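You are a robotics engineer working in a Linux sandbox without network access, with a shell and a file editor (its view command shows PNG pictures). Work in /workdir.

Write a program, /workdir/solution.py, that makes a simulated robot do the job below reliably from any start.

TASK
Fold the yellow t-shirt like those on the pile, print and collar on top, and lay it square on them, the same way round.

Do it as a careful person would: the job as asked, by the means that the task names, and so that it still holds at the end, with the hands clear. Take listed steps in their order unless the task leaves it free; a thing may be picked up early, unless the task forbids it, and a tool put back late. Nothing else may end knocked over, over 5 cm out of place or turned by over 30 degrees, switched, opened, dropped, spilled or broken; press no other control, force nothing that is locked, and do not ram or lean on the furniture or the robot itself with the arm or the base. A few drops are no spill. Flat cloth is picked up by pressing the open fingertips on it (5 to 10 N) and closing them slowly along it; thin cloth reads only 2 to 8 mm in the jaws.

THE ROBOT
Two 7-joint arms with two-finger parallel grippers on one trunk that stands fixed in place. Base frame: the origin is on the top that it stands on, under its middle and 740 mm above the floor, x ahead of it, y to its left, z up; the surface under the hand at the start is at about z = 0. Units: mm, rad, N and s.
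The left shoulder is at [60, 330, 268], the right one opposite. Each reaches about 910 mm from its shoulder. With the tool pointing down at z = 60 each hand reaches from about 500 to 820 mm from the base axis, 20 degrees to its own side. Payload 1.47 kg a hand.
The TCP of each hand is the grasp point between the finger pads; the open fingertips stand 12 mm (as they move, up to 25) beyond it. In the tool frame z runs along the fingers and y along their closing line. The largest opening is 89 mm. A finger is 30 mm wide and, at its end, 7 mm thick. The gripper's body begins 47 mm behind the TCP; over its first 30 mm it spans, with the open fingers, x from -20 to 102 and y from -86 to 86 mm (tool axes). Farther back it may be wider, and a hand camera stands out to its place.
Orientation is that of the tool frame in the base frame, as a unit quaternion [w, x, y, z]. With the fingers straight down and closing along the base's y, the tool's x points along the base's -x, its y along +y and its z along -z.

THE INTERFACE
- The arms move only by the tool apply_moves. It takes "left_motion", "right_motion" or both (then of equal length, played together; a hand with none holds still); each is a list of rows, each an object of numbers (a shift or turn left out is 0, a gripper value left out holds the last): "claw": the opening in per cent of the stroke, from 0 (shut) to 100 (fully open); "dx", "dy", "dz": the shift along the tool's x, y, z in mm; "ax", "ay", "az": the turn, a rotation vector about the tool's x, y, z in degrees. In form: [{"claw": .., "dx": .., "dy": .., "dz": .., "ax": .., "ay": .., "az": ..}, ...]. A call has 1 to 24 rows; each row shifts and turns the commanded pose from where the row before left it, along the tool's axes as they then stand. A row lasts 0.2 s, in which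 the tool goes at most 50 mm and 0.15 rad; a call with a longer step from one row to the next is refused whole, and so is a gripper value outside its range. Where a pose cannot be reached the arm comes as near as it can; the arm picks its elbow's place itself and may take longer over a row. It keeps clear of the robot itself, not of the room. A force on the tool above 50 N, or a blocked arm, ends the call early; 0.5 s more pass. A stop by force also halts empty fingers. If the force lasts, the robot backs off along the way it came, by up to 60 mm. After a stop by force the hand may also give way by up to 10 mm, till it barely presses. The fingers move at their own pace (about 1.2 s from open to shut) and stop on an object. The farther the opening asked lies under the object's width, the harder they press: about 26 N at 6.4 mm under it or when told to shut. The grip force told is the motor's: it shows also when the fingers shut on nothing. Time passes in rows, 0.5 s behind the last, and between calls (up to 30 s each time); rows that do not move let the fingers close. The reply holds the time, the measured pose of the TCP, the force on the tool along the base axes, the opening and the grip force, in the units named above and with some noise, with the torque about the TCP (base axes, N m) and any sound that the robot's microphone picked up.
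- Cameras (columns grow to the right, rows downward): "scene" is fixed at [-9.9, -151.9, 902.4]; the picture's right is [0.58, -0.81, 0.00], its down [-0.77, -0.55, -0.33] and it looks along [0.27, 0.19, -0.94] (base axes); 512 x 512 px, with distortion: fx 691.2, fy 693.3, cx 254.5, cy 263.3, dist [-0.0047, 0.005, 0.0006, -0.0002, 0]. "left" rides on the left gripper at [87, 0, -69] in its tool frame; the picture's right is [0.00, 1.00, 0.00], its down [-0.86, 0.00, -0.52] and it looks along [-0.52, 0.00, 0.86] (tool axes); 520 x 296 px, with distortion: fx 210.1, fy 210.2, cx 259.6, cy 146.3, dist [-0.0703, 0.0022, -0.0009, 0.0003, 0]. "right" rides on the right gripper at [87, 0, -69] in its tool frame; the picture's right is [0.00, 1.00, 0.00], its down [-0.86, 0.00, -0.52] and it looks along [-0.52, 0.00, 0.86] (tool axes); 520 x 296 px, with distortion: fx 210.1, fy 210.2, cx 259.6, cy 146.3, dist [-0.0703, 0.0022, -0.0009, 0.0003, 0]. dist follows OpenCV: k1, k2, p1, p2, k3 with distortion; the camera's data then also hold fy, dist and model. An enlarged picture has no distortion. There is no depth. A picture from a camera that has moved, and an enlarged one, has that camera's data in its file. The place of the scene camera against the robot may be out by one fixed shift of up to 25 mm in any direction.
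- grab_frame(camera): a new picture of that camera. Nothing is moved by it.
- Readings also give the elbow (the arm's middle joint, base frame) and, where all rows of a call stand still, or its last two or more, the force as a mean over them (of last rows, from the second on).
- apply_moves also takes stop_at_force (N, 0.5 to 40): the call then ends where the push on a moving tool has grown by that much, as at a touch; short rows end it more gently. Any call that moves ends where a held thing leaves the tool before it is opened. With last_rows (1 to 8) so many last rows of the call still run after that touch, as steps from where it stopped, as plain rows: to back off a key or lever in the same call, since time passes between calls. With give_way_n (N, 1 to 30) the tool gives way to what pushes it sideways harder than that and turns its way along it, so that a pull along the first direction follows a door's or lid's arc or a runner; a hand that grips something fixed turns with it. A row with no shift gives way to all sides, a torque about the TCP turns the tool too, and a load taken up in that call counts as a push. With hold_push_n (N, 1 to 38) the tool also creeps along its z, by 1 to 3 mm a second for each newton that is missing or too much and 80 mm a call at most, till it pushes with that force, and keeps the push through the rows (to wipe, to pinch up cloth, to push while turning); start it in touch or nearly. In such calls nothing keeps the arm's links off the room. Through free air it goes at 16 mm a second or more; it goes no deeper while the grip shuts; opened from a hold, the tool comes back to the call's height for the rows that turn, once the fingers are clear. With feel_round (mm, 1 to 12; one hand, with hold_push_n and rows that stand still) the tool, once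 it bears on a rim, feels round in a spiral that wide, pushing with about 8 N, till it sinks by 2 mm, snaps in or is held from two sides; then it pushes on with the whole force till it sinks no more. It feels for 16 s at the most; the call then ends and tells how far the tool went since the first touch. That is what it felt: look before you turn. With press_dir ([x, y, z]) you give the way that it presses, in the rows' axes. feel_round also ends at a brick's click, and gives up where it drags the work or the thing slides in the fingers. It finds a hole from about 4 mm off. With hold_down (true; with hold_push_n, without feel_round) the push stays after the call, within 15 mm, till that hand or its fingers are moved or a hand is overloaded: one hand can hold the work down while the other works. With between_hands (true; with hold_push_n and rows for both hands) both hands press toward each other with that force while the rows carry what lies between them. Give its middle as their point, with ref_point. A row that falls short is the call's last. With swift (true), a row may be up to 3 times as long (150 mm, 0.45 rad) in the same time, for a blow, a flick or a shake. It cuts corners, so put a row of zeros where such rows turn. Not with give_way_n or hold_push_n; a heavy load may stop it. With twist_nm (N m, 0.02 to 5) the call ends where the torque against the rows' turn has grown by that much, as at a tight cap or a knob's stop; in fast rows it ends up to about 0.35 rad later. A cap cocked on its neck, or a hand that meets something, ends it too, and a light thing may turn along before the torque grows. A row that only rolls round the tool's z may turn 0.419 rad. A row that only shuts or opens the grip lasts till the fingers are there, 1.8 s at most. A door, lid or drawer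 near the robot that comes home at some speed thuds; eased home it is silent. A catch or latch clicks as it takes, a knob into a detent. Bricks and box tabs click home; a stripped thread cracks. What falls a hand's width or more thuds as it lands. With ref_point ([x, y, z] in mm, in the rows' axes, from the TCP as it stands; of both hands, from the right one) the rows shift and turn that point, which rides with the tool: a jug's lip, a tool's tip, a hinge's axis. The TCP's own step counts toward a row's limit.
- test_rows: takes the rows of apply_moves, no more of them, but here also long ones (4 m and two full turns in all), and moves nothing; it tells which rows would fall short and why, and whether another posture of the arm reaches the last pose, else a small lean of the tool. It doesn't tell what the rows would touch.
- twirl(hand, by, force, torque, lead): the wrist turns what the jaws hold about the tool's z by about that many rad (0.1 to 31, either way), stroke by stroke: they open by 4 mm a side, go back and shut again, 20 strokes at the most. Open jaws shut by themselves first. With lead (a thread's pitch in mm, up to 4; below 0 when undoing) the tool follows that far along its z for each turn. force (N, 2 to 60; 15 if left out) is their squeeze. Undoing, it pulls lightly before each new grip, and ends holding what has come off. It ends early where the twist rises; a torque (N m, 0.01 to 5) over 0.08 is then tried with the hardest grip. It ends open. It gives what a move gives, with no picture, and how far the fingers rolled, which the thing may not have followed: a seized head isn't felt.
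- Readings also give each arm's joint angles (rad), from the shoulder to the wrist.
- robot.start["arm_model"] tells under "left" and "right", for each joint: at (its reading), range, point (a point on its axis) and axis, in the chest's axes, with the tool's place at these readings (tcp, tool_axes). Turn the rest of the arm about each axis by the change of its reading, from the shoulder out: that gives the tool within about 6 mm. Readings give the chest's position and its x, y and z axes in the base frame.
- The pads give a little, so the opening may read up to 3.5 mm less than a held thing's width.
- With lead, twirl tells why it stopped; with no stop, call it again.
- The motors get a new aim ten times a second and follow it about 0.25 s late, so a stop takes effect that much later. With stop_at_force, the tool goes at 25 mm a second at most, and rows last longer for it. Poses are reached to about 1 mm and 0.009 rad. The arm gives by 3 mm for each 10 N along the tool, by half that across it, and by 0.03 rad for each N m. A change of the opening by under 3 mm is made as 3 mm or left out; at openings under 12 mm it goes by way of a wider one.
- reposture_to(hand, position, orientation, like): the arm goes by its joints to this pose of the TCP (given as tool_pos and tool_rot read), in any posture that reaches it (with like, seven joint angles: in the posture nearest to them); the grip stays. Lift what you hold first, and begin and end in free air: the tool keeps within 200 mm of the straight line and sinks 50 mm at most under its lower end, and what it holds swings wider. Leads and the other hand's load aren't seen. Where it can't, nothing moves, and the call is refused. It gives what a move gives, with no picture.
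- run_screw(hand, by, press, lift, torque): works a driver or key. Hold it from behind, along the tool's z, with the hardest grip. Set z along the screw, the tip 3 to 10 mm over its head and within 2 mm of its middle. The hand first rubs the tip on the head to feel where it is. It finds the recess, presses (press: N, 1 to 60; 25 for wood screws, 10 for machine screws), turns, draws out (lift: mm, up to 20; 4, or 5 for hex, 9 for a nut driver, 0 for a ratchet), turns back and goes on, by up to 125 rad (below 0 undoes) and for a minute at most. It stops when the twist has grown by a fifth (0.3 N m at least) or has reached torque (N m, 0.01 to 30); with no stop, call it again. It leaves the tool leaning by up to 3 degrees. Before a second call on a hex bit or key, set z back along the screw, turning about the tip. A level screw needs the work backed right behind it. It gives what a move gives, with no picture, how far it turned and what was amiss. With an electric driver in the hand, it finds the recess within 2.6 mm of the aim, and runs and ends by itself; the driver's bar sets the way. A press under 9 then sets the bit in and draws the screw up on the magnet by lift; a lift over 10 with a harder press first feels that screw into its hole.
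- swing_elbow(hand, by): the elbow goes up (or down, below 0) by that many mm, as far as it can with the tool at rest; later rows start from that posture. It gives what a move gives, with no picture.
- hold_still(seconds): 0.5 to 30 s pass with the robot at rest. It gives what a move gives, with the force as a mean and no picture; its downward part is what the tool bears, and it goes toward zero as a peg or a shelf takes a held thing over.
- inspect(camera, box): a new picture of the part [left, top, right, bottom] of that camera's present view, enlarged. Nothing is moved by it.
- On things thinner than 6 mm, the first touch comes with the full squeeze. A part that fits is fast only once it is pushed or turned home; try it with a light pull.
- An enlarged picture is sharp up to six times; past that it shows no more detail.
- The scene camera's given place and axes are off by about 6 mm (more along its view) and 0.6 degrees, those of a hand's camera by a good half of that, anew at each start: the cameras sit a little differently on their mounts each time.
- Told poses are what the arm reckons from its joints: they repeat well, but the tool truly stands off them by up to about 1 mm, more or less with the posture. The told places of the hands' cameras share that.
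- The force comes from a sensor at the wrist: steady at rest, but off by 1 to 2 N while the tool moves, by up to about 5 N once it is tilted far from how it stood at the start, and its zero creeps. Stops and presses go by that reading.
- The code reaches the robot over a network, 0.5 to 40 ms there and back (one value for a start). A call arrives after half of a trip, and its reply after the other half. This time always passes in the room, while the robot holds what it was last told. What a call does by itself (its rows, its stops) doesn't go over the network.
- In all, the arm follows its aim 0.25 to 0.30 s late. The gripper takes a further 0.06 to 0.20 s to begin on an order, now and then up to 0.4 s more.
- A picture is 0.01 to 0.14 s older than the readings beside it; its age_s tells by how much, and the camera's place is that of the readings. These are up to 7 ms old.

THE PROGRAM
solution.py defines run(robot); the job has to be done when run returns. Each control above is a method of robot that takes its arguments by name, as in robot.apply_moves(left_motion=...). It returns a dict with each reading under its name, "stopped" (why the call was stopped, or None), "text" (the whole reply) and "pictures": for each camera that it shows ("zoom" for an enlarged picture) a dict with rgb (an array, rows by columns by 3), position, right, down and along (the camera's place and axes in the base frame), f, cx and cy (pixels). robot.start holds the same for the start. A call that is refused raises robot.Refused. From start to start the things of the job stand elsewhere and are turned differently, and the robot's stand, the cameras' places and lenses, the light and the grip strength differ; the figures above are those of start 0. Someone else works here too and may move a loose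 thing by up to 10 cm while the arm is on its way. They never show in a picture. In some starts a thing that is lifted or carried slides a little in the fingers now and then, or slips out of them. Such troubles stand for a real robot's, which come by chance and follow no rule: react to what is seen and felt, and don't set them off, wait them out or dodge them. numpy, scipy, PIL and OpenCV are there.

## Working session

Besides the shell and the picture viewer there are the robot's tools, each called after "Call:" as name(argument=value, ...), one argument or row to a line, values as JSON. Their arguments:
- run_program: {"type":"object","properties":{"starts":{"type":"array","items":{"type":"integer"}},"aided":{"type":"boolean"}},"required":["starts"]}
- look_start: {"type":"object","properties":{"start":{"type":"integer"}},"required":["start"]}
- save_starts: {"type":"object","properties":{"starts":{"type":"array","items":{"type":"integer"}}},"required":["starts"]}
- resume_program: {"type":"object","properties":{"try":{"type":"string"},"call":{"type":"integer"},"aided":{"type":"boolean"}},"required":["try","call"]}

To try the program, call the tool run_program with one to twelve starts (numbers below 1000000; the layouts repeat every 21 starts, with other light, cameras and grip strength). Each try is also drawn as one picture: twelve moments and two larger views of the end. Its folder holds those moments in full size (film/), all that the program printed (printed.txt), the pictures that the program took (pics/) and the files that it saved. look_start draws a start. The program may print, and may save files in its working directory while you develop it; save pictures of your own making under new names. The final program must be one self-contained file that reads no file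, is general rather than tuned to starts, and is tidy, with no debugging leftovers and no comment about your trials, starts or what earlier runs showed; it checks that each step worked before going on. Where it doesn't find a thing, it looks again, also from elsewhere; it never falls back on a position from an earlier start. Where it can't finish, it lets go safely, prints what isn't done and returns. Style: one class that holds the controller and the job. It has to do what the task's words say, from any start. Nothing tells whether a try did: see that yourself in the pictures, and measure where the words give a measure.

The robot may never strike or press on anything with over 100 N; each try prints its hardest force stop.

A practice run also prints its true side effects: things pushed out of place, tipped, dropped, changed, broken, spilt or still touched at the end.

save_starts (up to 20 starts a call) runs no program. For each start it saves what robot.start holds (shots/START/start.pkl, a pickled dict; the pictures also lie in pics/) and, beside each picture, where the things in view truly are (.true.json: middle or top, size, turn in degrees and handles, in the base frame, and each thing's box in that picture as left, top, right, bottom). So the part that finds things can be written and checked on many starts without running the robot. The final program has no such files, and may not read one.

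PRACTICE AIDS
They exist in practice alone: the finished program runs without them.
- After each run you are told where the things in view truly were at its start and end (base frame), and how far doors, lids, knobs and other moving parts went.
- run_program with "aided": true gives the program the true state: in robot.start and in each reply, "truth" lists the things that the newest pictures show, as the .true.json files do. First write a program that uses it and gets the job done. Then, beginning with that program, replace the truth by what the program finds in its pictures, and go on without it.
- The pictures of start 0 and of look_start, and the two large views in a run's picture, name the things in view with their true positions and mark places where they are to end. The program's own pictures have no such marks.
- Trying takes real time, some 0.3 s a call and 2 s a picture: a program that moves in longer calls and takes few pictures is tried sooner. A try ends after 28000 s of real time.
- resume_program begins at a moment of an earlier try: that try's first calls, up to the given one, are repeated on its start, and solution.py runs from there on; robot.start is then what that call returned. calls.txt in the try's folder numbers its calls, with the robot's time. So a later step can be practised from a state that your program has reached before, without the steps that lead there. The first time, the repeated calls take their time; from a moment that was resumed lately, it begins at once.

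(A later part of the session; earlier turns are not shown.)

```bash
cd /workdir; cat src/1_head.py src/2_init.py src/3_plan.py
```

```text
"""Spreads a crumpled t-shirt, folds it with two hands and lays it on the pile.

Lengths are in mm and angles in degrees, but for joint angles (rad). A pose is
[x, y, z, yaw, pitch, roll] of the shut fingertips; at zero angles the fingers
point down and the hand's camera is on the far side.
"""
from collections import namedtuple
from contextlib import suppress
from heapq import heappop, heappush
from itertools import product

import cv2
import numpy as np
from scipy import ndimage
from scipy.spatial.transform import Rotation

HANDS = ("left", "right")
SIDE = {"left": 1, "right": -1}
OTHER = {"left": "right", "right": "left"}

# The arms. The left one counts joints 1, 3, 5 and 7 the other way round.
SHOULDER = {hand: np.array([60.0, 330.0 * SIDE[hand], 268.0]) for hand in HANDS}
SENSE = {"left": np.array([-1, 1, -1, 1, -1, 1, -1]), "right": np.ones(7)}
LINKS = np.array([[0, 0, 0], [0, 0, 0], [52.5, 0, 293], [-77.5, 0, 342.5],
                  [0, 0, 0], [-76, 0, 0], [0, 0, 247]])
FLANGE = np.diag([-1.0, -1.0, 1.0])
JOINT_LOW = np.array([-2.5, -1.7, -2.5, 0.9, -2.0, 0.3, -2.8])
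JOINT_HIGH = np.array([2.5, 1.8, 2.5, 2.9, 2.0, 2.5, 2.8])
JOINT_MIDDLE = (JOINT_LOW + JOINT_HIGH) / 2
FINGER, STROKE = 25.0, 89.0
UP, YAW, _, ROLL = np.eye(6)[2:]

# Balls that cover an arm: link, centre in that link's axes, radius.
BALLS = np.array([
    [2, 0, 0, 0, 78], [2, 0, 0, 110, 60], [2, 10, 0, 205, 58], [3, 0, 0, 0, 60], [3, 0, 48, 0, 50], [3, 0, -48, 0, 50],
    [3, -60, 0, 85, 55], [3, -77, 0, 170, 48], [3, -77, 0, 255, 50], [5, 0, 0, 0, 55],
    [6, 0, 0, 0, 50], [6, 0, 0, 65, 46], [6, 0, 20, 130, 42], [6, 0, -20, 130, 42],
    [6, 0, 42, 188, 24], [6, 0, -42, 188, 24], [6, -50, 0, 140, 24], [6, -85, 0, 175, 26]])
RADII = BALLS[:, 4].astype(np.float32)
WRIST = 9
SHY_RADII = RADII + np.pad([21, 6], (0, len(RADII) - 2)).astype(np.float32)

# Upright things on the table (x, y, radius, height), how far the arms may swing, and the least x of a pinch.
COLUMNS = np.array([[60, 330, 64, 200], [60, -330, 64, 200], [5, 0, 52, 260], [-25, 0, 22, 900]])
REAR_LIMIT, FRONT_LIMIT, SIDE_ROOM, TABLE_DEPTH, NEAREST = -155.0, 665.0, 250.0, 720.0, 76.0

# The tool orientations among which a path is chosen.
YAWS = np.arange(-180, 181, 15.0)
PITCHES = np.arange(-60, 61, 12.0)
ROLLS = np.arange(-36, 37, 12.0)

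# Strains: what is sought in placing the pile, what will do there, what a tilt or a drift may bring,
# what a plan may have, and where a move is given up.
EASY, FAIR, BEARABLE, UTMOST, TOO_MUCH = 0.45, 0.6, 0.8, 1.0, 1.3

# Sights from which a hand's camera is calibrated: its way aside from the print, its height, yaw and pitch.
SIGHTS = ((0, 470, -75, -24), (0, 470, 75, -24), (0, 270, 0, -30), (150, 400, 0, -42), (-150, 540, 0, -12))
EYE = np.array([87.0, 0.0, -69.0 - FINGER])

# The grid on which pictures are laid flat.
CELL = 2.0
ORIGIN = np.array([0.0, -960.0])
GRID = (360, 1060)

# About how high the pile is.
PILE_HEIGHT = 60.0

# The shirt: its length, the width of its body, and the cloth that a fold's bend takes up.
SHIRT_LENGTH, SHIRT_WIDTH = 425.0, 318.0
SIDE_BEND = 18.0

# How often the job is begun, up to what time (s), and the time after which the shirt is spread no more.
ROUNDS, LAST_ROUND, PATIENCE = 6, 540.0, 760.0

# The pile is pushed by whole steps. Ways to push it: camera behind or not, lean, way off the middle, cost.
PUSH_STEP = 20.0
STANCES = ((1, 12, 0, 0.0), (1, 6, 0, 0.2), (0, 15, 0, 0.5), (0, 24, 0, 1.0),
           (1, 6, 26, 1.0), (1, 6, -26, 1.0), (0, 15, 26, 1.3), (0, 15, -26, 1.3))

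# What the jaws read at least on any cloth, on a sound hold, and on all layers of the folded shirt.
THINNEST, SOUND_HOLD, FULL_HOLD = 0.9, 1.6, 5.1

# Where along the folded strip its edges are measured.
ROWS = np.arange(30.0, 390.0, 10.0)

# A point of a route: the fingertips' place, the heading of the closing line and
# the horizontal direction of the fingers, each with its weight. A firm closing
# line (1 or more) is also kept level, or rises in the direction of the fingers.
Way = namedtuple("Way", "tip jaws firm lean bias", defaults=(0.0, 0.0, (0.0, 0.0), 1.0))
Plan = namedtuple("Plan", "cost strain paths")
Pile = namedtuple("Pile", "centre collar length width top mark skew", defaults=((0.0, 0.0), 0.0))
Cloth = namedtuple("Cloth", "points outline printed")
Lie = namedtuple("Lie", "origin axis")
Packet = namedtuple("Packet", "lie asides fingers length mark", defaults=(0.0,))
Push = namedtuple("Push", "hand pose step cost works kind")


class Mishap(Exception):
    """A step did not work out."""


class Blocked(Mishap):
    """An arm has no free way, and has not moved."""


class Miss(Mishap):
    """The fingers shut beside the cloth, which lies much as before."""


def unit(angle):
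    return np.array([np.cos(np.radians(angle)), np.sin(np.radians(angle))])


def heading(vector):
    vector = np.asarray(vector)
    return np.degrees(np.arctan2(vector[..., 1], vector[..., 0]))


def wrap(angle, span=360.0):
    return (angle + span / 2) % span - span / 2


def length(vector):
    return np.sqrt(np.sum(np.square(vector), axis=-1))


def direction(vector):
    return vector / (length(vector)[..., None] + 1e-9)


def across(vector):
    return np.array([-vector[1], vector[0]])


def above(point, z):
    return np.array([point[0], point[1], z], float)


def excess(amount):
    return np.square(np.maximum(amount, 0))


def spin(axis, angle):
    """Rotation matrices about one coordinate axis; angle in rad."""
    first, second = (axis + 1) % 3, (axis + 2) % 3
    matrix = np.zeros(np.shape(angle) + (3, 3))
    matrix[..., axis, axis] = 1
    matrix[..., first, first] = matrix[..., second, second] = np.cos(angle)
    matrix[..., second, first] = np.sin(angle)
    matrix[..., first, second] = -matrix[..., second, first]
    return matrix


def tool_frame(pose):
    """The TCP and the tool's axes of a pose."""
    yaw, pitch, roll = np.moveaxis(np.radians(pose[..., 3:]), -1, 0)
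    axes = spin(2, yaw) @ spin(1, pitch) @ spin(0, roll + np.pi)
    return pose[..., :3] - FINGER * axes[..., 2], axes


def local(lie, points):
    """Points as seen from the middle of the hem: toward the collar, and to the left of that."""
    return (points - lie.origin) @ np.array([lie.axis, across(lie.axis)]).T


def placed(lie, along, aside):
    return lie.origin + along * lie.axis + aside * across(lie.axis)


def pile_lie(pile):
    return Lie(pile.centre, unit(pile.collar))


def pile_corners(pile, margin=0.0):
    return np.array([placed(pile_lie(pile), a * (pile.length / 2 + margin), b * (pile.width / 2 + margin))
                     for a, b in ((1, 1), (1, -1), (-1, -1), (-1, 1))])


def laden(pile):
    """The pile with one more shirt on it."""
    return pile._replace(top=pile.top + 28)


def pile_distance(pile, points):
    """How far points lie outside the pile's outline."""
    return length(np.maximum(abs(local(pile_lie(pile), points)) - [pile.length / 2, pile.width / 2], 0))


class ShirtFolder:
    """The controller of both arms, and the job."""

    def __init__(self, robot):
        self.robot = robot
        self.now = robot.hold_still(seconds=0.5)
        self.aim = {hand: self.measured(hand) for hand in HANDS}
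        self.cells = ORIGIN + CELL * np.moveaxis(np.indices(GRID), 0, -1)
        self.far, self.ends = 600.0, (-400.0, 600.0)
        self.mounts = {}
        self.pile = None
        self.home = None
        self.spot = np.array([330.0, 0.0])
        self.holding = set()
        self.barred = set()
        self.misses = 0
        self.laid_up = None
        self.stacked = False

    # ------------------------------------------------------------------ kinematics

    @staticmethod
    def chain(hand, joints):
        """The place and the axes of each link, and the TCP."""
        axes, place = np.eye(3), SHOULDER[hand] + np.zeros(joints.shape[:-1] + (3,))
        places, turns = [], []
        for index, link in enumerate(LINKS):
            axes = axes @ spin(2 - index % 2, joints[..., index])
            places.append(place)
            turns.append(axes)
            place = place + axes @ link
        return places, turns, place

    def balls(self, hand, joints):
        places, turns, _ = self.chain(hand, joints)
        return np.stack([places[link] + turns[link] @ np.array(centre, float)
                         for link, *centre, _ in BALLS], axis=-2).astype(np.float32)

    @staticmethod
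    def upright_posture(hand, pose):
        """Joint angles with the elbow straight up, and how far the wrist falls short."""
        tcp, axes = tool_frame(pose)
        along = axes[..., 2]
        hub = tcp - LINKS[6, 2] * along - SHOULDER[hand]
        upper, fore = length(LINKS[2]), length(LINKS[3])
        upper_kink, fore_kink = np.arctan2(LINKS[2:4, 0], LINKS[2:4, 2])
        forearm, wrist = hub * [1, 1, 0], hub
        for _ in range(5):
            before = wrist
            wrist = hub + LINKS[5, 0] * direction(forearm - along * np.sum(forearm * along, -1)[..., None])
            span = length(wrist)
            swing = np.arctan2(wrist[..., 1], wrist[..., 0])
            bend = np.arccos(np.clip((span ** 2 - upper ** 2 - fore ** 2) / (2 * upper * fore), -1, 1))
            rise = np.arccos(np.clip((upper ** 2 + span ** 2 - fore ** 2) / (2 * upper * span), -1, 1))
            shoulder = np.arctan2(length(wrist[..., :2]), wrist[..., 2]) - rise - upper_kink
            elbow = bend + upper_kink - fore_kink
            frame = spin(2, swing) @ spin(1, shoulder + elbow)
            forearm = frame[..., 2]
        rest = np.swapaxes(frame, -1, -2) @ axes @ FLANGE
        twist = swing - np.radians(pose[..., 3])
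        twist = twist + wrap(np.arctan2(rest[..., 2, 1], -rest[..., 2, 0]) - twist, 2 * np.pi)
        joints = np.stack([swing, shoulder, 0 * swing, elbow, np.arctan2(rest[..., 1, 2], rest[..., 0, 2]),
                           np.arccos(np.clip(rest[..., 2, 2], -1, 1)), twist], axis=-1)
        return joints, np.maximum(span - upper - fore, 0) + length(wrist - before)

    def track(self, hand, joints, poses):
        """The joint angles through which the arm's own controller follows poses."""
        states = []
        for tcp, axes in zip(*tool_frame(poses)):
            for _ in range(2):
                places, turns, now = self.chain(hand, joints)
                miss = axes @ FLANGE @ turns[6].T
                miss = np.r_[(tcp - now) / 300, (miss - miss.T)[[2, 0, 1], [1, 2, 0]] / 2]
                pins = np.array([turn[:, 2 - index % 2] for index, turn in enumerate(turns)])
                rates = np.hstack([np.cross(pins, now - places) / 300, pins])
                step = rates @ np.linalg.solve(rates.T @ rates + 1e-4 * np.eye(6), miss)
                joints = joints + np.clip(step, -0.3, 0.3)
            states.append(joints)
        return np.array(states)

    # -------------------------------------------------------------------- planning

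    def strain(self, joints, balls, short, pile, caution=0.0):
        """Zero well inside all limits, about one at a joint's end or at a touch."""
        x, y, z = np.moveaxis(balls, -1, 0)
        gaps = [x - min(REAR_LIMIT, self.far - TABLE_DEPTH) - caution, FRONT_LIMIT - x, z + 8,
                y - self.ends[0] + SIDE_ROOM, self.ends[1] + SIDE_ROOM - y]
        for *place, radius, height in COLUMNS:
            aside = np.maximum(np.hypot(x - place[0], y - place[1]) - radius, 0)
            gaps.append(np.hypot(aside, np.maximum(z - height, 0)))
            gaps[-1][..., :2] = 1e3
        if pile is not None:
            gaps.append(np.hypot(pile_distance(pile, balls[..., :2]), np.maximum(z - pile.top, 0)) + 8)
        room = excess(1 - (np.min(gaps, axis=0) - RADII) / 25).max(-1)
        own = self.clash(balls[..., WRIST:, :], balls[..., :2, :], RADII[WRIST:], RADII[:2] - 20)
        ends = excess(np.maximum(JOINT_LOW - joints, joints - JOINT_HIGH) / 0.25).sum(-1)
        return room + own + ends + excess(short / 6)

    @staticmethod
    def clash(balls, others, radii=SHY_RADII, other_radii=SHY_RADII):
        squares = (np.sum(balls ** 2, -1)[..., None] + np.sum(others ** 2, -1)[..., None, :]
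                   - 2 * balls @ np.swapaxes(others, -1, -2))
        gaps = np.sqrt(np.maximum(squares, 0)) - radii[:, None] - other_radii
        return excess(1 - gaps.min(axis=(-1, -2)) / 30)

    def lone_strain(self, hand, poses, pile, caution=0.0):
        """The strain of one arm in poses, while the other one rests."""
        joints, short = self.upright_posture(hand, poses)
        balls = self.balls(hand, joints)
        return self.strain(joints, balls, short, pile, caution) + self.clash(balls, self.standing(OTHER[hand]))

    def standing(self, hand, pose=None):
        """The balls of an arm in a pose, or at its rest."""
        return self.balls(hand, self.upright_posture(hand, self.rest_pose(hand) if pose is None else pose)[0])

    def options(self, hand, route, pile):
        """All orientations at each point of a route, with their costs and the arm's balls."""
        poses, costs = [], []
        for way in route:
            outward = heading(way.tip - SHOULDER[hand])
            yaws = outward + wrap(way.jaws - outward, 15) + YAWS
            angles = np.stack(np.meshgrid(yaws, PITCHES, ROLLS, indexing="ij"), axis=-1)
            pose = np.concatenate([np.broadcast_to(way.tip, angles.shape), angles], axis=-1)
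            askew = np.cos(np.radians(angles[..., 0] - way.jaws)) ** 2
            cost = 12 * way.firm * askew + 1e3 * (askew > 0.6) * (way.firm >= 0.2)
            axes = tool_frame(pose)[1]
            cost += 3 * way.bias * length(axes[..., :2, 2] - way.lean) ** 2
            if way.firm >= 1:
                rising = axes[..., 2, 1] * (axes[..., :2, 1] @ way.lean) > 0
                cost += 1e3 * (abs(angles[..., 2]) > rising * np.degrees(length(way.lean)) + 6)
                cost += 0.25 * abs(angles[..., 1] / 12) ** 4
            poses.append(pose)
            costs.append(cost)
        poses = np.array(poses)
        joints, short = self.upright_posture(hand, poses)
        balls = self.balls(hand, joints)
        return poses, np.array(costs) + 10 * self.strain(joints, balls, short, pile, 25.0), balls

    @staticmethod
    def cheapest(route, poses, costs, stiffness):
        """The cheapest sequence of orientations that twists no firm hold: its cost and its indices."""
        def turning(step, axis):
            before, after = (np.moveaxis(poses[k, ..., 3 + axis], axis, 0)[:, 0, 0] for k in (step - 1, step))
            change, (start, end) = after[:, None] - before, route[step - 1:step + 1]
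            cost = stiffness * change ** 2 * (0.02, 0.05, 0.05)[axis] / (length(end.tip - start.tip) + 30)
            firm = min(start.firm, end.firm)
            most = (1, 1, 360) if firm >= 1 else (35 if firm >= 0.2 else 720, 360, 360)
            return cost + 1e3 * (abs(change - (not axis) * wrap(end.jaws - start.jaws, 180)) > most[axis])

        totals = [costs[0]]
        for step in range(1, len(poses)):
            total = totals[-1]
            for axis in range(3):
                total = (np.moveaxis(total, axis, -1)[..., None, :] + turning(step, axis)).min(-1)
                total = np.moveaxis(total, -1, axis)
            totals.append(total + costs[step])
        picks = [np.unravel_index(totals[-1].argmin(), totals[-1].shape)]
        for step in range(len(poses) - 1, 0, -1):
            total = totals[step - 1] + sum(np.ix_(*[turning(step, axis)[picks[0][axis]] for axis in range(3)]))
            picks.insert(0, np.unravel_index(total.argmin(), total.shape))
        return totals[-1].min(), (np.arange(len(poses)), *np.transpose(picks))

    @staticmethod
    def subdivide(paths, pace):
        """Cuts paths of equal length into steps that one row can make."""
        poses = np.array(list(paths.values()))
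        parts = [poses[:, :1]]
        for start, end in zip(np.moveaxis(poses[:, :-1], 1, 0), np.moveaxis(poses[:, 1:], 1, 0)):
            change = end - start
            turn = np.hypot(abs(change[:, 3]) + abs(change[:, 5]) * 0.9, change[:, 4]).max()
            turn = max(turn, np.hypot(change[:, 3], abs(change[:, 4]) + abs(change[:, 5])).max())
            count = int(max(length(change[:, :3]).max() / pace, turn / 8.0, 0.01) + 0.999)
            parts.append(start[:, None] + change[:, None] * np.arange(1, count + 1)[:, None] / count)
        return dict(zip(paths, np.concatenate(parts, axis=1)))

    @staticmethod
    def part_way(start, end, share):
        return end._replace(tip=start.tip + share * (end.tip - start.tip), firm=min(start.firm, end.firm),
                            jaws=start.jaws + share * wrap(end.jaws - start.jaws, 180))

    def plan(self, stages, pile, stiffness=1.0):
        """Chooses the orientations for stages, each a list of points {hand: Way}.

        An arm that has no part in them is taken to rest.
        """
        points, cuts = [], []
        for stage in stages:
            for point in stage:
                last = points[-1] if points else point
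                count = int(max(length(point[hand].tip - last[hand].tip) for hand in point) / 125) + 1
                points += [{hand: self.part_way(last[hand], way, step / count) for hand, way in point.items()}
                           for step in range(1, count)] + [point]
            cuts.append(len(points))
        hands = list(points[0])
        routes = {hand: [point[hand] for point in points] for hand in hands}
        options = {hand: self.options(hand, routes[hand], pile) for hand in hands}
        taken = {hand: self.standing(hand)[None] for hand in HANDS}
        paths, cost = {}, {}
        for hand in hands * len(hands):
            poses, costs, balls = options[hand]
            costs = costs.copy()
            if OTHER[hand] in paths or len(hands) == 1:
                others = np.broadcast_to(taken[OTHER[hand]], (len(poses), len(BALLS), 3))
                for here, mine, other in zip(costs, balls, others):
                    likely = here < here.min() + 15
                    here[~likely] += 100
                    here[likely] += 10 * self.clash(mine[likely], other)
            cost[hand], picks = self.cheapest(routes[hand], poses, costs, stiffness)
            paths[hand], taken[hand] = poses[picks], balls[picks]
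        strain = 0.0
        for hand, poses in self.subdivide(paths, 50).items():
            joints, short = self.upright_posture(hand, poses)
            taken[hand] = self.balls(hand, joints)
            strain = np.maximum(strain, self.strain(joints, taken[hand], short, pile))
        strain = np.maximum(strain, self.clash(taken["left"], taken["right"])).max()
        parts = [{hand: path[start:end] for hand, path in paths.items()} for start, end in zip([0] + cuts, cuts)]
        plans = [Plan(sum(cost.values()) + 10 * strain, strain, parts)]
        if strain > EASY and stiffness < 5 and sum(cost.values()) < 120:
            plans.append(self.plan(stages, pile, 5.0))
        return min(plans, key=lambda plan: plan.strain)

    def best_plan(self, choices, pile):
        """The first easy plan among the choices, else the cheapest feasible one."""
        plans = []
        for stages in choices:
            plans.append(self.plan(stages, pile))
            if plans[-1].strain < 0.2 and plans[-1].cost < 10:
                break
        plans = [plan for plan in plans if plan.strain < UTMOST]
        if not plans:
            raise Mishap("the arms cannot reach")
        return min(plans, key=lambda plan: plan.cost).paths

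    def first_easy(self, groups):
        """The best plan in the first group of choices that holds a fair one, else in all of them."""
        for choices in groups:
            if any(self.plan(stages, self.pile).strain < FAIR for stages in choices):
                return self.best_plan(choices, self.pile)
        return self.best_plan(sum(groups, []), self.pile)

    @staticmethod
    def rest_pose(hand):
        return np.array([400.0, 440.0 * SIDE[hand], 260.0, 0.0, 0.0, 0.0])

    @staticmethod
    def pair(centre, z, line, span, jaws=(90, 90), firm=0.1, lean=(0.0, 0.0), bias=1.0):
        """Both hands on a level line, which heads from the right one to the left one."""
        return {hand: Way(above(centre + SIDE[hand] * span / 2 * unit(line), z), line + turn, firm, lean, bias)
                for hand, turn in zip(HANDS, jaws)}

    def wheel(self, centres, z, lines, span):
        """Both hands going from one centre to another while their line turns."""
        count = int(max(abs(lines[1] - lines[0]) / 30, length(centres[1] - centres[0]) / 125)) + 2
        return [self.pair(centre, z, line, span, firm=0.3)
                for centre, line in zip(np.linspace(*centres, count), np.linspace(*lines, count))]

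    @staticmethod
    def approach(spots, z=0.0, lean=(0.0, 0.0)):
        """The points of a pinch: a hover, then the spots {hand: (place, closing line)} with a lean that grows."""
        middle = np.mean([place for place, _ in spots.values()], axis=0)
        hover = {}
        for hand, (place, jaws) in spots.items():
            reach = place + direction(place - middle) * max(125 - length(place - middle), 0) - SHOULDER[hand][:2]
            over = SHOULDER[hand][:2] + direction(reach) * np.clip(length(reach), 230, 730)
            hover[hand] = Way(above(over, z + 110), jaws, 0.3)
        return [hover] + [{hand: Way(above(place, z), jaws, 1.0, now, 1 + 28 * length(now))
                           for hand, (place, jaws) in spots.items()} for now in [(0.0, 0.0)] + [lean] * any(lean)]

    @staticmethod
    def leaving(point, away=(0.0, 0.0), rise=35.0):
        """The two points by which opened fingers draw up and off the cloth."""
        return [{hand: way._replace(tip=way.tip + above(away, rise)) for hand, way in point.items()},
                {hand: Way(way.tip + above(away, 250) * 0.4, way.jaws, bias=0.3) for hand, way in point.items()}]

    @staticmethod
    def shifted(paths, shifts):
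        return {hand: path + np.r_[shifts[hand], 0, 0, 0, 0] for hand, path in paths.items()}
```

```bash
cd /workdir; cat src/4_move.py; cat dev/logged_tail.py dev/build.sh
```

```text
    # ---------------------------------------------------------------------- moving

    def measured(self, hand, yaw_near=0.0):
        w, *vector = self.now[hand + "_tool_rot"]
        turn = Rotation.from_quat([*vector, w])
        yaw, pitch, roll = turn.as_euler("ZYX", degrees=True)
        tip = np.array(self.now[hand + "_tool_pos"]) + turn.apply([0, 0, FINGER])
        return np.array([*tip, yaw_near + wrap(yaw - yaw_near), pitch, wrap(roll - 180)])

    def joints(self, hand):
        return np.array(self.now[hand + "_joint angles"]) * SENSE[hand]

    def command(self, name, **arguments):
        try:
            self.now = getattr(self.robot, name)(**arguments)
        except self.robot.Refused as refusal:
            raise Blocked(f"{name} was refused: {refusal}") from refusal

    @staticmethod
    def rows(poses):
        """The rows that lead from the first of some poses through the others."""
        tcp, axes = tool_frame(poses)
        back = np.swapaxes(axes[:-1], -1, -2)
        shifts = (back @ np.diff(tcp, axis=0)[..., None])[..., 0]
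        turns = Rotation.from_matrix(back @ axes[1:]).as_rotvec(degrees=True)
        return [dict(zip(("dx", "dy", "dz", "ax", "ay", "az"), row)) for row in np.hstack([shifts, turns]).round(4).tolist()]

    def play(self, paths, **options):
        """One call of rows, from each path's first pose to its last."""
        self.command("apply_moves", **{hand + "_motion": self.rows(poses) for hand, poses in paths.items()}, **options)
        missed = False
        for hand, poses in paths.items():
            reached = self.measured(hand, poses[-1, 3])
            off = length(reached[:3] - poses[-1, :3]) > 20
            self.aim[hand] = reached if off or self.now["stopped"] else poses[-1]
            missed |= off
        if any(self.now[hand + "_opening"] < THINNEST for hand in self.holding):
            raise Mishap("the cloth slipped out")
        if (self.now["stopped"] or missed) and "stop_at_force" not in options:
            raise Mishap(self.now["stopped"] or "a hand fell short")

    def foresee(self, paths):
        """How many of the poses the arms can follow before an elbow is due to be raised, whose, and the strains."""
        joints = {hand: self.joints(hand)[None] for hand in HANDS}
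        for hand, poses in paths.items():
            joints[hand] = self.track(hand, self.joints(hand), poses)
        balls = {hand: self.balls(hand, joints[hand]) for hand in HANDS}
        count, bent, strains = min(len(next(iter(paths.values()))) - 1, 24), None, 0.0
        for hand, poses in paths.items():
            upright = self.upright_posture(hand, poses)[0]
            ideal = self.balls(hand, upright)
            strain, least = (self.strain(state, mine, 0, None) + self.clash(mine, balls[OTHER[hand]], RADII, RADII)
                             for state, mine in ((joints[hand], balls[hand]), (upright, ideal)))
            worse = (strain > least + 0.3) | (abs(joints[hand][:, 2]) > 1.2)
            drifted = length(self.chain(hand, (joints[hand] + upright) / 2)[2] - tool_frame(poses)[0]) > 14
            due = (worse | drifted & (worse.any() | (poses[:, 2] > 150)))[1:count + 1]
            if due.any():
                count, bent = int(due.argmax()), hand
            strains = np.maximum(strains, strain)
        return count, bent, strains

    def raise_elbow(self, hand):
        """Puts a drifted elbow straight up again, if there is room for the swing."""
        swing = self.balls(hand, np.linspace(self.joints(hand), self.upright_posture(hand, self.aim[hand])[0], 8))
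        strains = self.strain(JOINT_MIDDLE, swing, 0, None)
        if strains.max() < max(UTMOST, strains[0] + 0.05):
            with suppress(Mishap):
                self.reposture(hand, self.aim[hand])

    def settle(self, seconds):
        """Readies the arms for laying, and lets the hanging cloth come to rest."""
        for hand in HANDS:
            if abs(self.joints(hand)[2]) > 0.3:
                self.raise_elbow(hand)
        self.command("hold_still", seconds=seconds)

    def glide(self, paths, pace=45.0, **options):
        """Moves the hands together through poses, raising an elbow again where it has drifted."""
        for hand, path in paths.items():
            self.aim[hand] = self.aim[hand] + [0, 0, 0, 360 * round((path[0][3] - self.aim[hand][3]) / 360), 0, 0]
        paths = self.subdivide({hand: np.vstack([self.aim[hand], path]) for hand, path in paths.items()}, pace)
        done, raised = 0, set()
        while done < len(next(iter(paths.values()))) - 1:
            count, bent, strains = self.foresee({hand: path[done:] for hand, path in paths.items()})
            if not count and (bent in raised or abs(self.joints(bent)[2]) < 0.03):
                count = 1 + np.cumprod(strains[2:4] < BEARABLE).sum()
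            if strains[:count + 1].max() > max(TOO_MUCH, strains[0] + 0.05):
                raise Mishap("an arm has no room")
            if not count:
                self.raise_elbow(bent)
                raised.add(bent)
                continue
            self.play({hand: path[done:done + count + 1] for hand, path in paths.items()}, **options)
            if self.now["stopped"]:
                return
            done, raised = done + count, set()

    def set_claws(self, hands, claw):
        hands = [hand for hand in hands if abs(self.now[hand + "_opening"] - STROKE * claw / 100) > 4]
        if hands:
            self.command("apply_moves", **{hand + "_motion": [{"claw": float(claw)}] for hand in hands})

    def reposture(self, hand, pose):
        """Takes a hand to a pose by its joints, with the elbow straight up."""
        tcp, axes = tool_frame(pose)
        *vector, w = Rotation.from_matrix(axes).as_quat().tolist()
        self.command("reposture_to", hand=hand, position=tcp.tolist(), orientation=[w, *vector],
                     like=(self.upright_posture(hand, pose)[0] * SENSE[hand]).tolist())
        self.aim[hand] = self.measured(hand, pose[3])
        if self.now["stopped"]:
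            raise Mishap(self.now["stopped"])

    def risk(self, hand, poses):
        """How much more than at its ends an arm is strained while its joints go straight from pose to pose."""
        postures = [self.joints(hand), *self.upright_posture(hand, np.array(poses))[0]]
        joints = np.vstack([np.linspace(start, end, 14) for start, end in zip(postures, postures[1:])])
        balls, tcp = self.balls(hand, joints), self.chain(hand, joints)[2]
        strain = self.strain(JOINT_MIDDLE, balls, 0, self.pile)
        strain += 0.5 * self.clash(balls, self.balls(OTHER[hand], self.joints(OTHER[hand])), RADII, RADII)
        floor = 45 if self.pile is None else np.maximum(self.pile.top - excess(pile_distance(self.pile, tcp[:, :2]) / 12), 35)
        strain += excess(1 - (tcp[:, 2] - FINGER - floor) / 20)
        return strain.max() - max(strain[0], strain[-1])

    def swing_to(self, hand, pose):
        """Takes an empty hand to a pose by its joints, by way of another place if something is in the way."""
        yaw = np.clip((self.aim[hand][3] + pose[3]) / 2, -90, 90)
        routes = [[pose]] + [[np.array([x, y, 280, yaw, 0, 0]), pose] for x in (320, 420) for y in range(-440, 441, 220)]
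        for _ in range(3):
            risks = [self.risk(hand, routes[0])]
            if risks[0] > 0.3:
                risks += [self.risk(hand, route) for route in routes[1:]]
            if min(risks) > 1:
                break
            ways = [length(np.diff([self.aim[hand], *route], axis=0)[:, :3]).sum() for route in routes[:len(risks)]]
            with suppress(Blocked):
                for stop in routes.pop(np.argmin(np.add(risks, np.array(ways) / 3000))):
                    self.reposture(hand, stop)
                return
        raise Blocked("an arm has no free way")

    def travel(self, hand, pose):
        """Takes an empty hand to a pose; near the robot, the last of the way may have to be a straight line."""
        if length(self.aim[hand][:3] - pose[:3]) < 2 and length(wrap(self.aim[hand][3:] - pose[3:])) < 2:
            return
        try:
            self.swing_to(hand, pose)
        except Blocked:
            if pose[0] > 330:
                raise
            self.swing_to(hand, np.r_[350, 0.9 * pose[1], max(pose[2], 200), pose[3:]])
            self.glide({hand: [pose]})

    def draw_apart(self):
        """Takes the empty hands up, away from the trunk and toward their own sides, as they are turned."""
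        paths = {}
        for hand, pose in self.aim.items():
            high = pose + max(190 - pose[2], 0) * UP
            paths[hand] = [high, high + [np.clip(300 - pose[0], 0, 80), 60 * SIDE[hand], 0, 0, 0, 0]]
        with suppress(Mishap):
            self.glide(paths)

    def rest(self, hands=HANDS):
        """Takes hands to their rests. If one has no free way, both draw apart and the other one goes first."""
        for hand in sorted(hands, key=lambda hand: -SIDE[hand] * self.aim[hand][1]):
            try:
                self.travel(hand, self.rest_pose(hand))
            except Blocked:
                if OTHER[hand] in self.holding:
                    raise
                self.draw_apart()
                self.travel(OTHER[hand], self.rest_pose(OTHER[hand]))
                self.travel(hand, self.rest_pose(hand))

    def hover(self, paths, claw):
        """Takes the hands to the first poses of their paths; a hand without one rests."""
        order = sorted(paths, key=lambda hand: length(self.aim[hand][:3] - self.rest_pose(hand)[:3]) < 10)
        self.rest([OTHER[order[0]]])
        for hand in order:
            self.travel(hand, paths[hand][0])
        self.set_claws(paths, claw)

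    def pinch(self, paths, claw=45, pinned=None, depth=0.0):
        """Presses the open fingertips on the cloth at the paths' ends and shuts them.

        The finger on the side that pinned points to stays in its place, so that the cloth does too.
        On cloth of some depth the hand tilts as it shuts, so that the other finger scrapes along the table.
        """
        self.hover(paths, claw)
        claws = np.array([claw] * 3 + [0] if pinned is None else [claw, claw, *np.linspace(claw, 15, 3 + claw // 16), 0])
        halves = claws * STROKE / 200
        levels = {hand: path[-1] - path[-1, 5] * ROLL for hand, path in paths.items()}
        starts, motions = {}, {}
        for hand, level in levels.items():
            sign = 0 if pinned is None else np.sign(tool_frame(level)[1][:2, 1] @ pinned)
            tilts = np.arange(0.0, 21.0, 2.0)
            joints, short = self.upright_posture(hand, level - np.outer(tilts, sign * ROLL))
            balls, others = self.balls(hand, joints), self.standing(OTHER[hand], levels.get(OTHER[hand]))
            strains = np.maximum(self.strain(joints, balls, short, None), self.clash(balls, others, RADII, RADII))
            most = tilts[strains < BEARABLE].max(initial=0)
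            poses = level - np.outer(np.minimum(np.degrees(depth / (2 * halves + 1)), most), sign * ROLL)
            finger = sign * halves[:, None] * tool_frame(poses)[1][..., 1]
            poses[:, :3] += finger[0] - finger
            starts[hand] = poses[0] + np.outer([45, 9 + depth / 2 + 15 * abs(np.sin(np.radians(level[4])))], UP)
            motions[hand + "_motion"] = [dict(row, claw=float(now)) for row, now in zip(self.rows(poses), claws[1:])]
        self.glide(starts)
        self.command("apply_moves", **motions, hold_push_n=7.0)
        stopped = self.now["stopped"]
        self.set_claws([hand for hand in paths if self.now[hand + "_opening"] > 9], 0)
        for hand in paths:
            self.aim[hand] = self.measured(hand, self.aim[hand][3]) - 3.5 * UP
        self.holding = set(paths)
        if stopped or any(self.now[hand + "_opening"] < SOUND_HOLD for hand in paths):
            self.misses += 1
            self.release()
            raise Miss("the fingers missed the cloth")
        self.misses, self.laid_up = 0, None

    def deeper(self):
        """How much farther into the cloth a pinch is to go after misses."""
        return 6.0 * (self.misses % 4)

    def release(self, retreat=None, claw=40, keep=()):
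        """Opens the fingers and draws them off the cloth, straight up if no way is given or if it ends short."""
        hands, self.holding = sorted(self.holding - set(keep)), set(keep)
        self.command("apply_moves", **{hand + "_motion": [{"claw": float(claw)}] * 3 for hand in hands})
        heights = {hand: self.aim[hand][2] + 80 for hand in hands}
        with suppress(Mishap):
            if retreat:
                self.glide(retreat)
        rises = {hand: max(heights[hand] - self.aim[hand][2], 0) for hand in hands}
        if max(rises.values()) > 20:
            with suppress(Mishap):
                self.play({hand: self.aim[hand] + np.linspace(0, rise, 4)[:, None] * UP for hand, rise in rises.items()})

    def set_down(self, courses):
        """Lets the shirt hang from one hand, and takes it down by the easiest of some courses."""
        hand = max(self.holding, key=lambda hand: self.now[hand + "_opening"])
        if len(self.holding) > 1:
            self.release(keep=[hand])
        self.rest([OTHER[hand]])
        start = (np.array([self.trail_line(), self.aim[hand][1]]), 520)
        routes = [[{hand: Way(above(*point), bias=0.4)} for point in [start] + course] for course in courses]
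        carry, retreat = self.best_plan([[route, self.leaving(route[-1])] for route in routes], self.pile)
        self.glide({hand: [self.aim[hand] + max(200 - self.aim[hand][2], 0) * UP]})
        self.reposture(hand, carry[hand][0])
        self.glide(carry)
        self.release(retreat)
        self.spot, self.stacked = np.mean([place for place, _ in courses[0]], axis=0), False

    def recover(self):
        """Lets go of whatever the hands still hold, low over the free part of the table."""
        tips = np.array([self.aim[hand][:3] for hand in self.holding if self.now[hand + "_opening"] >= THINNEST])
        with suppress(Mishap):
            if len(tips) and (tips[:, 2].max() > 150 or self.stacked):
                self.set_down(self.trails())
        if self.holding:
            self.release()



import os, time, pickle, traceback
np.set_printoptions(precision=1,suppress=True,linewidth=200)
class Proxy:
    def __init__(s,robot): s._r=robot; s.n=0; s.Refused=robot.Refused; s.start=robot.start; s.t=0
    def __getattr__(s,name):
        f=getattr(s._r,name)
        def g(**k):
            s.n+=1; r=f(**k); s.t=r.get('t',s.t)
            return r
        return g
STATE=('far','ends','pile','home','spot','aim','holding','stacked','mounts','misses','barred','laid_up')
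def plain(v):
    return tuple(v) if isinstance(v,Pile) else v
class Dev(ShirtFolder):
    def __init__(s,robot):
        s.t0=time.time(); s.plans=[]
        super().__init__(Proxy(robot))
    def save(s):
        with open('state_%03d.pkl'%s.robot.n,'wb') as f: pickle.dump({k:plain(getattr(s,k)) for k in STATE},f)
    def note(s,*w):
        if s.plans: w=w+('plans',*s.plans[-4:]); s.plans=[]
        with open('log.txt','a') as f: print(f'[{time.time()-s.t0:.0f}s t={s.robot.t:.0f} c{s.robot.n}]',*w,file=f)
    def command(s,name,**k):
        super().command(name,**k)
        q=s.now
        extra=[l for l in q['text'].split('\n') if not l.startswith(('left_','right_','chest','t:')) and 'joints allow' not in l and 'as much as was asked' not in l]
        with open('moves.txt','a') as f:
            print(f'[{time.time()-s.t0:.0f}s t={s.robot.t:.0f} c{s.robot.n}]',name,{a:(len(b) if 'motion' in a else b) for a,b in k.items() if a not in('position','orientation','like')},*[f"{h[0]}:{np.round(s.measured(h)).astype(int).tolist()} F{q[h+'_wrist_force']} T{q[h+'_wrist_torque']} o{q[h+'_opening']} q3={q[h+'_joint angles'][2]:.1f} e{np.round(q[h+'_elbow']).astype(int).tolist()}" for h in HANDS],q['stopped'] or '',extra or '',file=f)
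    def snap(s,hand,*a):
        p=super().snap(hand,*a)
        with open('snap_%03d.pkl'%s.robot.n,'wb') as f: pickle.dump(dict(picture=p[-1],view=p,truth=None,far=s.far,ends=s.ends,pile=plain(s.pile)),f)
        return p
    def plan(s,*a):
        p=super().plan(*a); s.plans=s.plans+[f'{p.cost:.0f}/{p.strain:.2f}']; return p
def traced(name,save=False):
    def f(s,*a,**k):
        if save: s.save()
        s.note('>',name,*[np.round(x) if isinstance(x,np.ndarray) else x for x in a if not isinstance(x,(Cloth,dict,Push,Packet))],*[x[:3] for x in a if isinstance(x,Push)],*k.items())
        r=getattr(ShirtFolder,name)(s,*a,**k)
        if name in('find_pile','check_pile'): s.note('  pile',s.pile,round(s.far),np.round(s.ends))
        if name=='see_shirt': s.note('  area',len(r.points)*4,'print',len(r.printed)*4)
        if name=='stretch': s.note('  span',length((s.aim['left']-s.aim['right'])[:2]).round(),s.now['stopped'])
        if name=='pinch': s.note('  grip',[s.now[h+'_opening'] for h in a[0]])
        if name=='faces_up': s.note('  up',r)
        return r
    setattr(Dev,name,f)
for n in 'find_pile check_pile see_shirt return_pile'.split(): traced(n,True)
for n in 'halve tuck trail spread stretch lay_out fold_side stack shove bring_pile pinch take_away set_down faces_up'.split(): traced(n)
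def run(robot):
    j=Dev(robot)
    try: j.run()
    except Exception: j.note(traceback.format_exc()); print(traceback.format_exc())
    j.note('END'); j.save()
cd /workdir; cat src/1_head.py src/2_init.py src/3_plan.py src/4_move.py src/5_see.py src/6_job.py > dev/job.py
```

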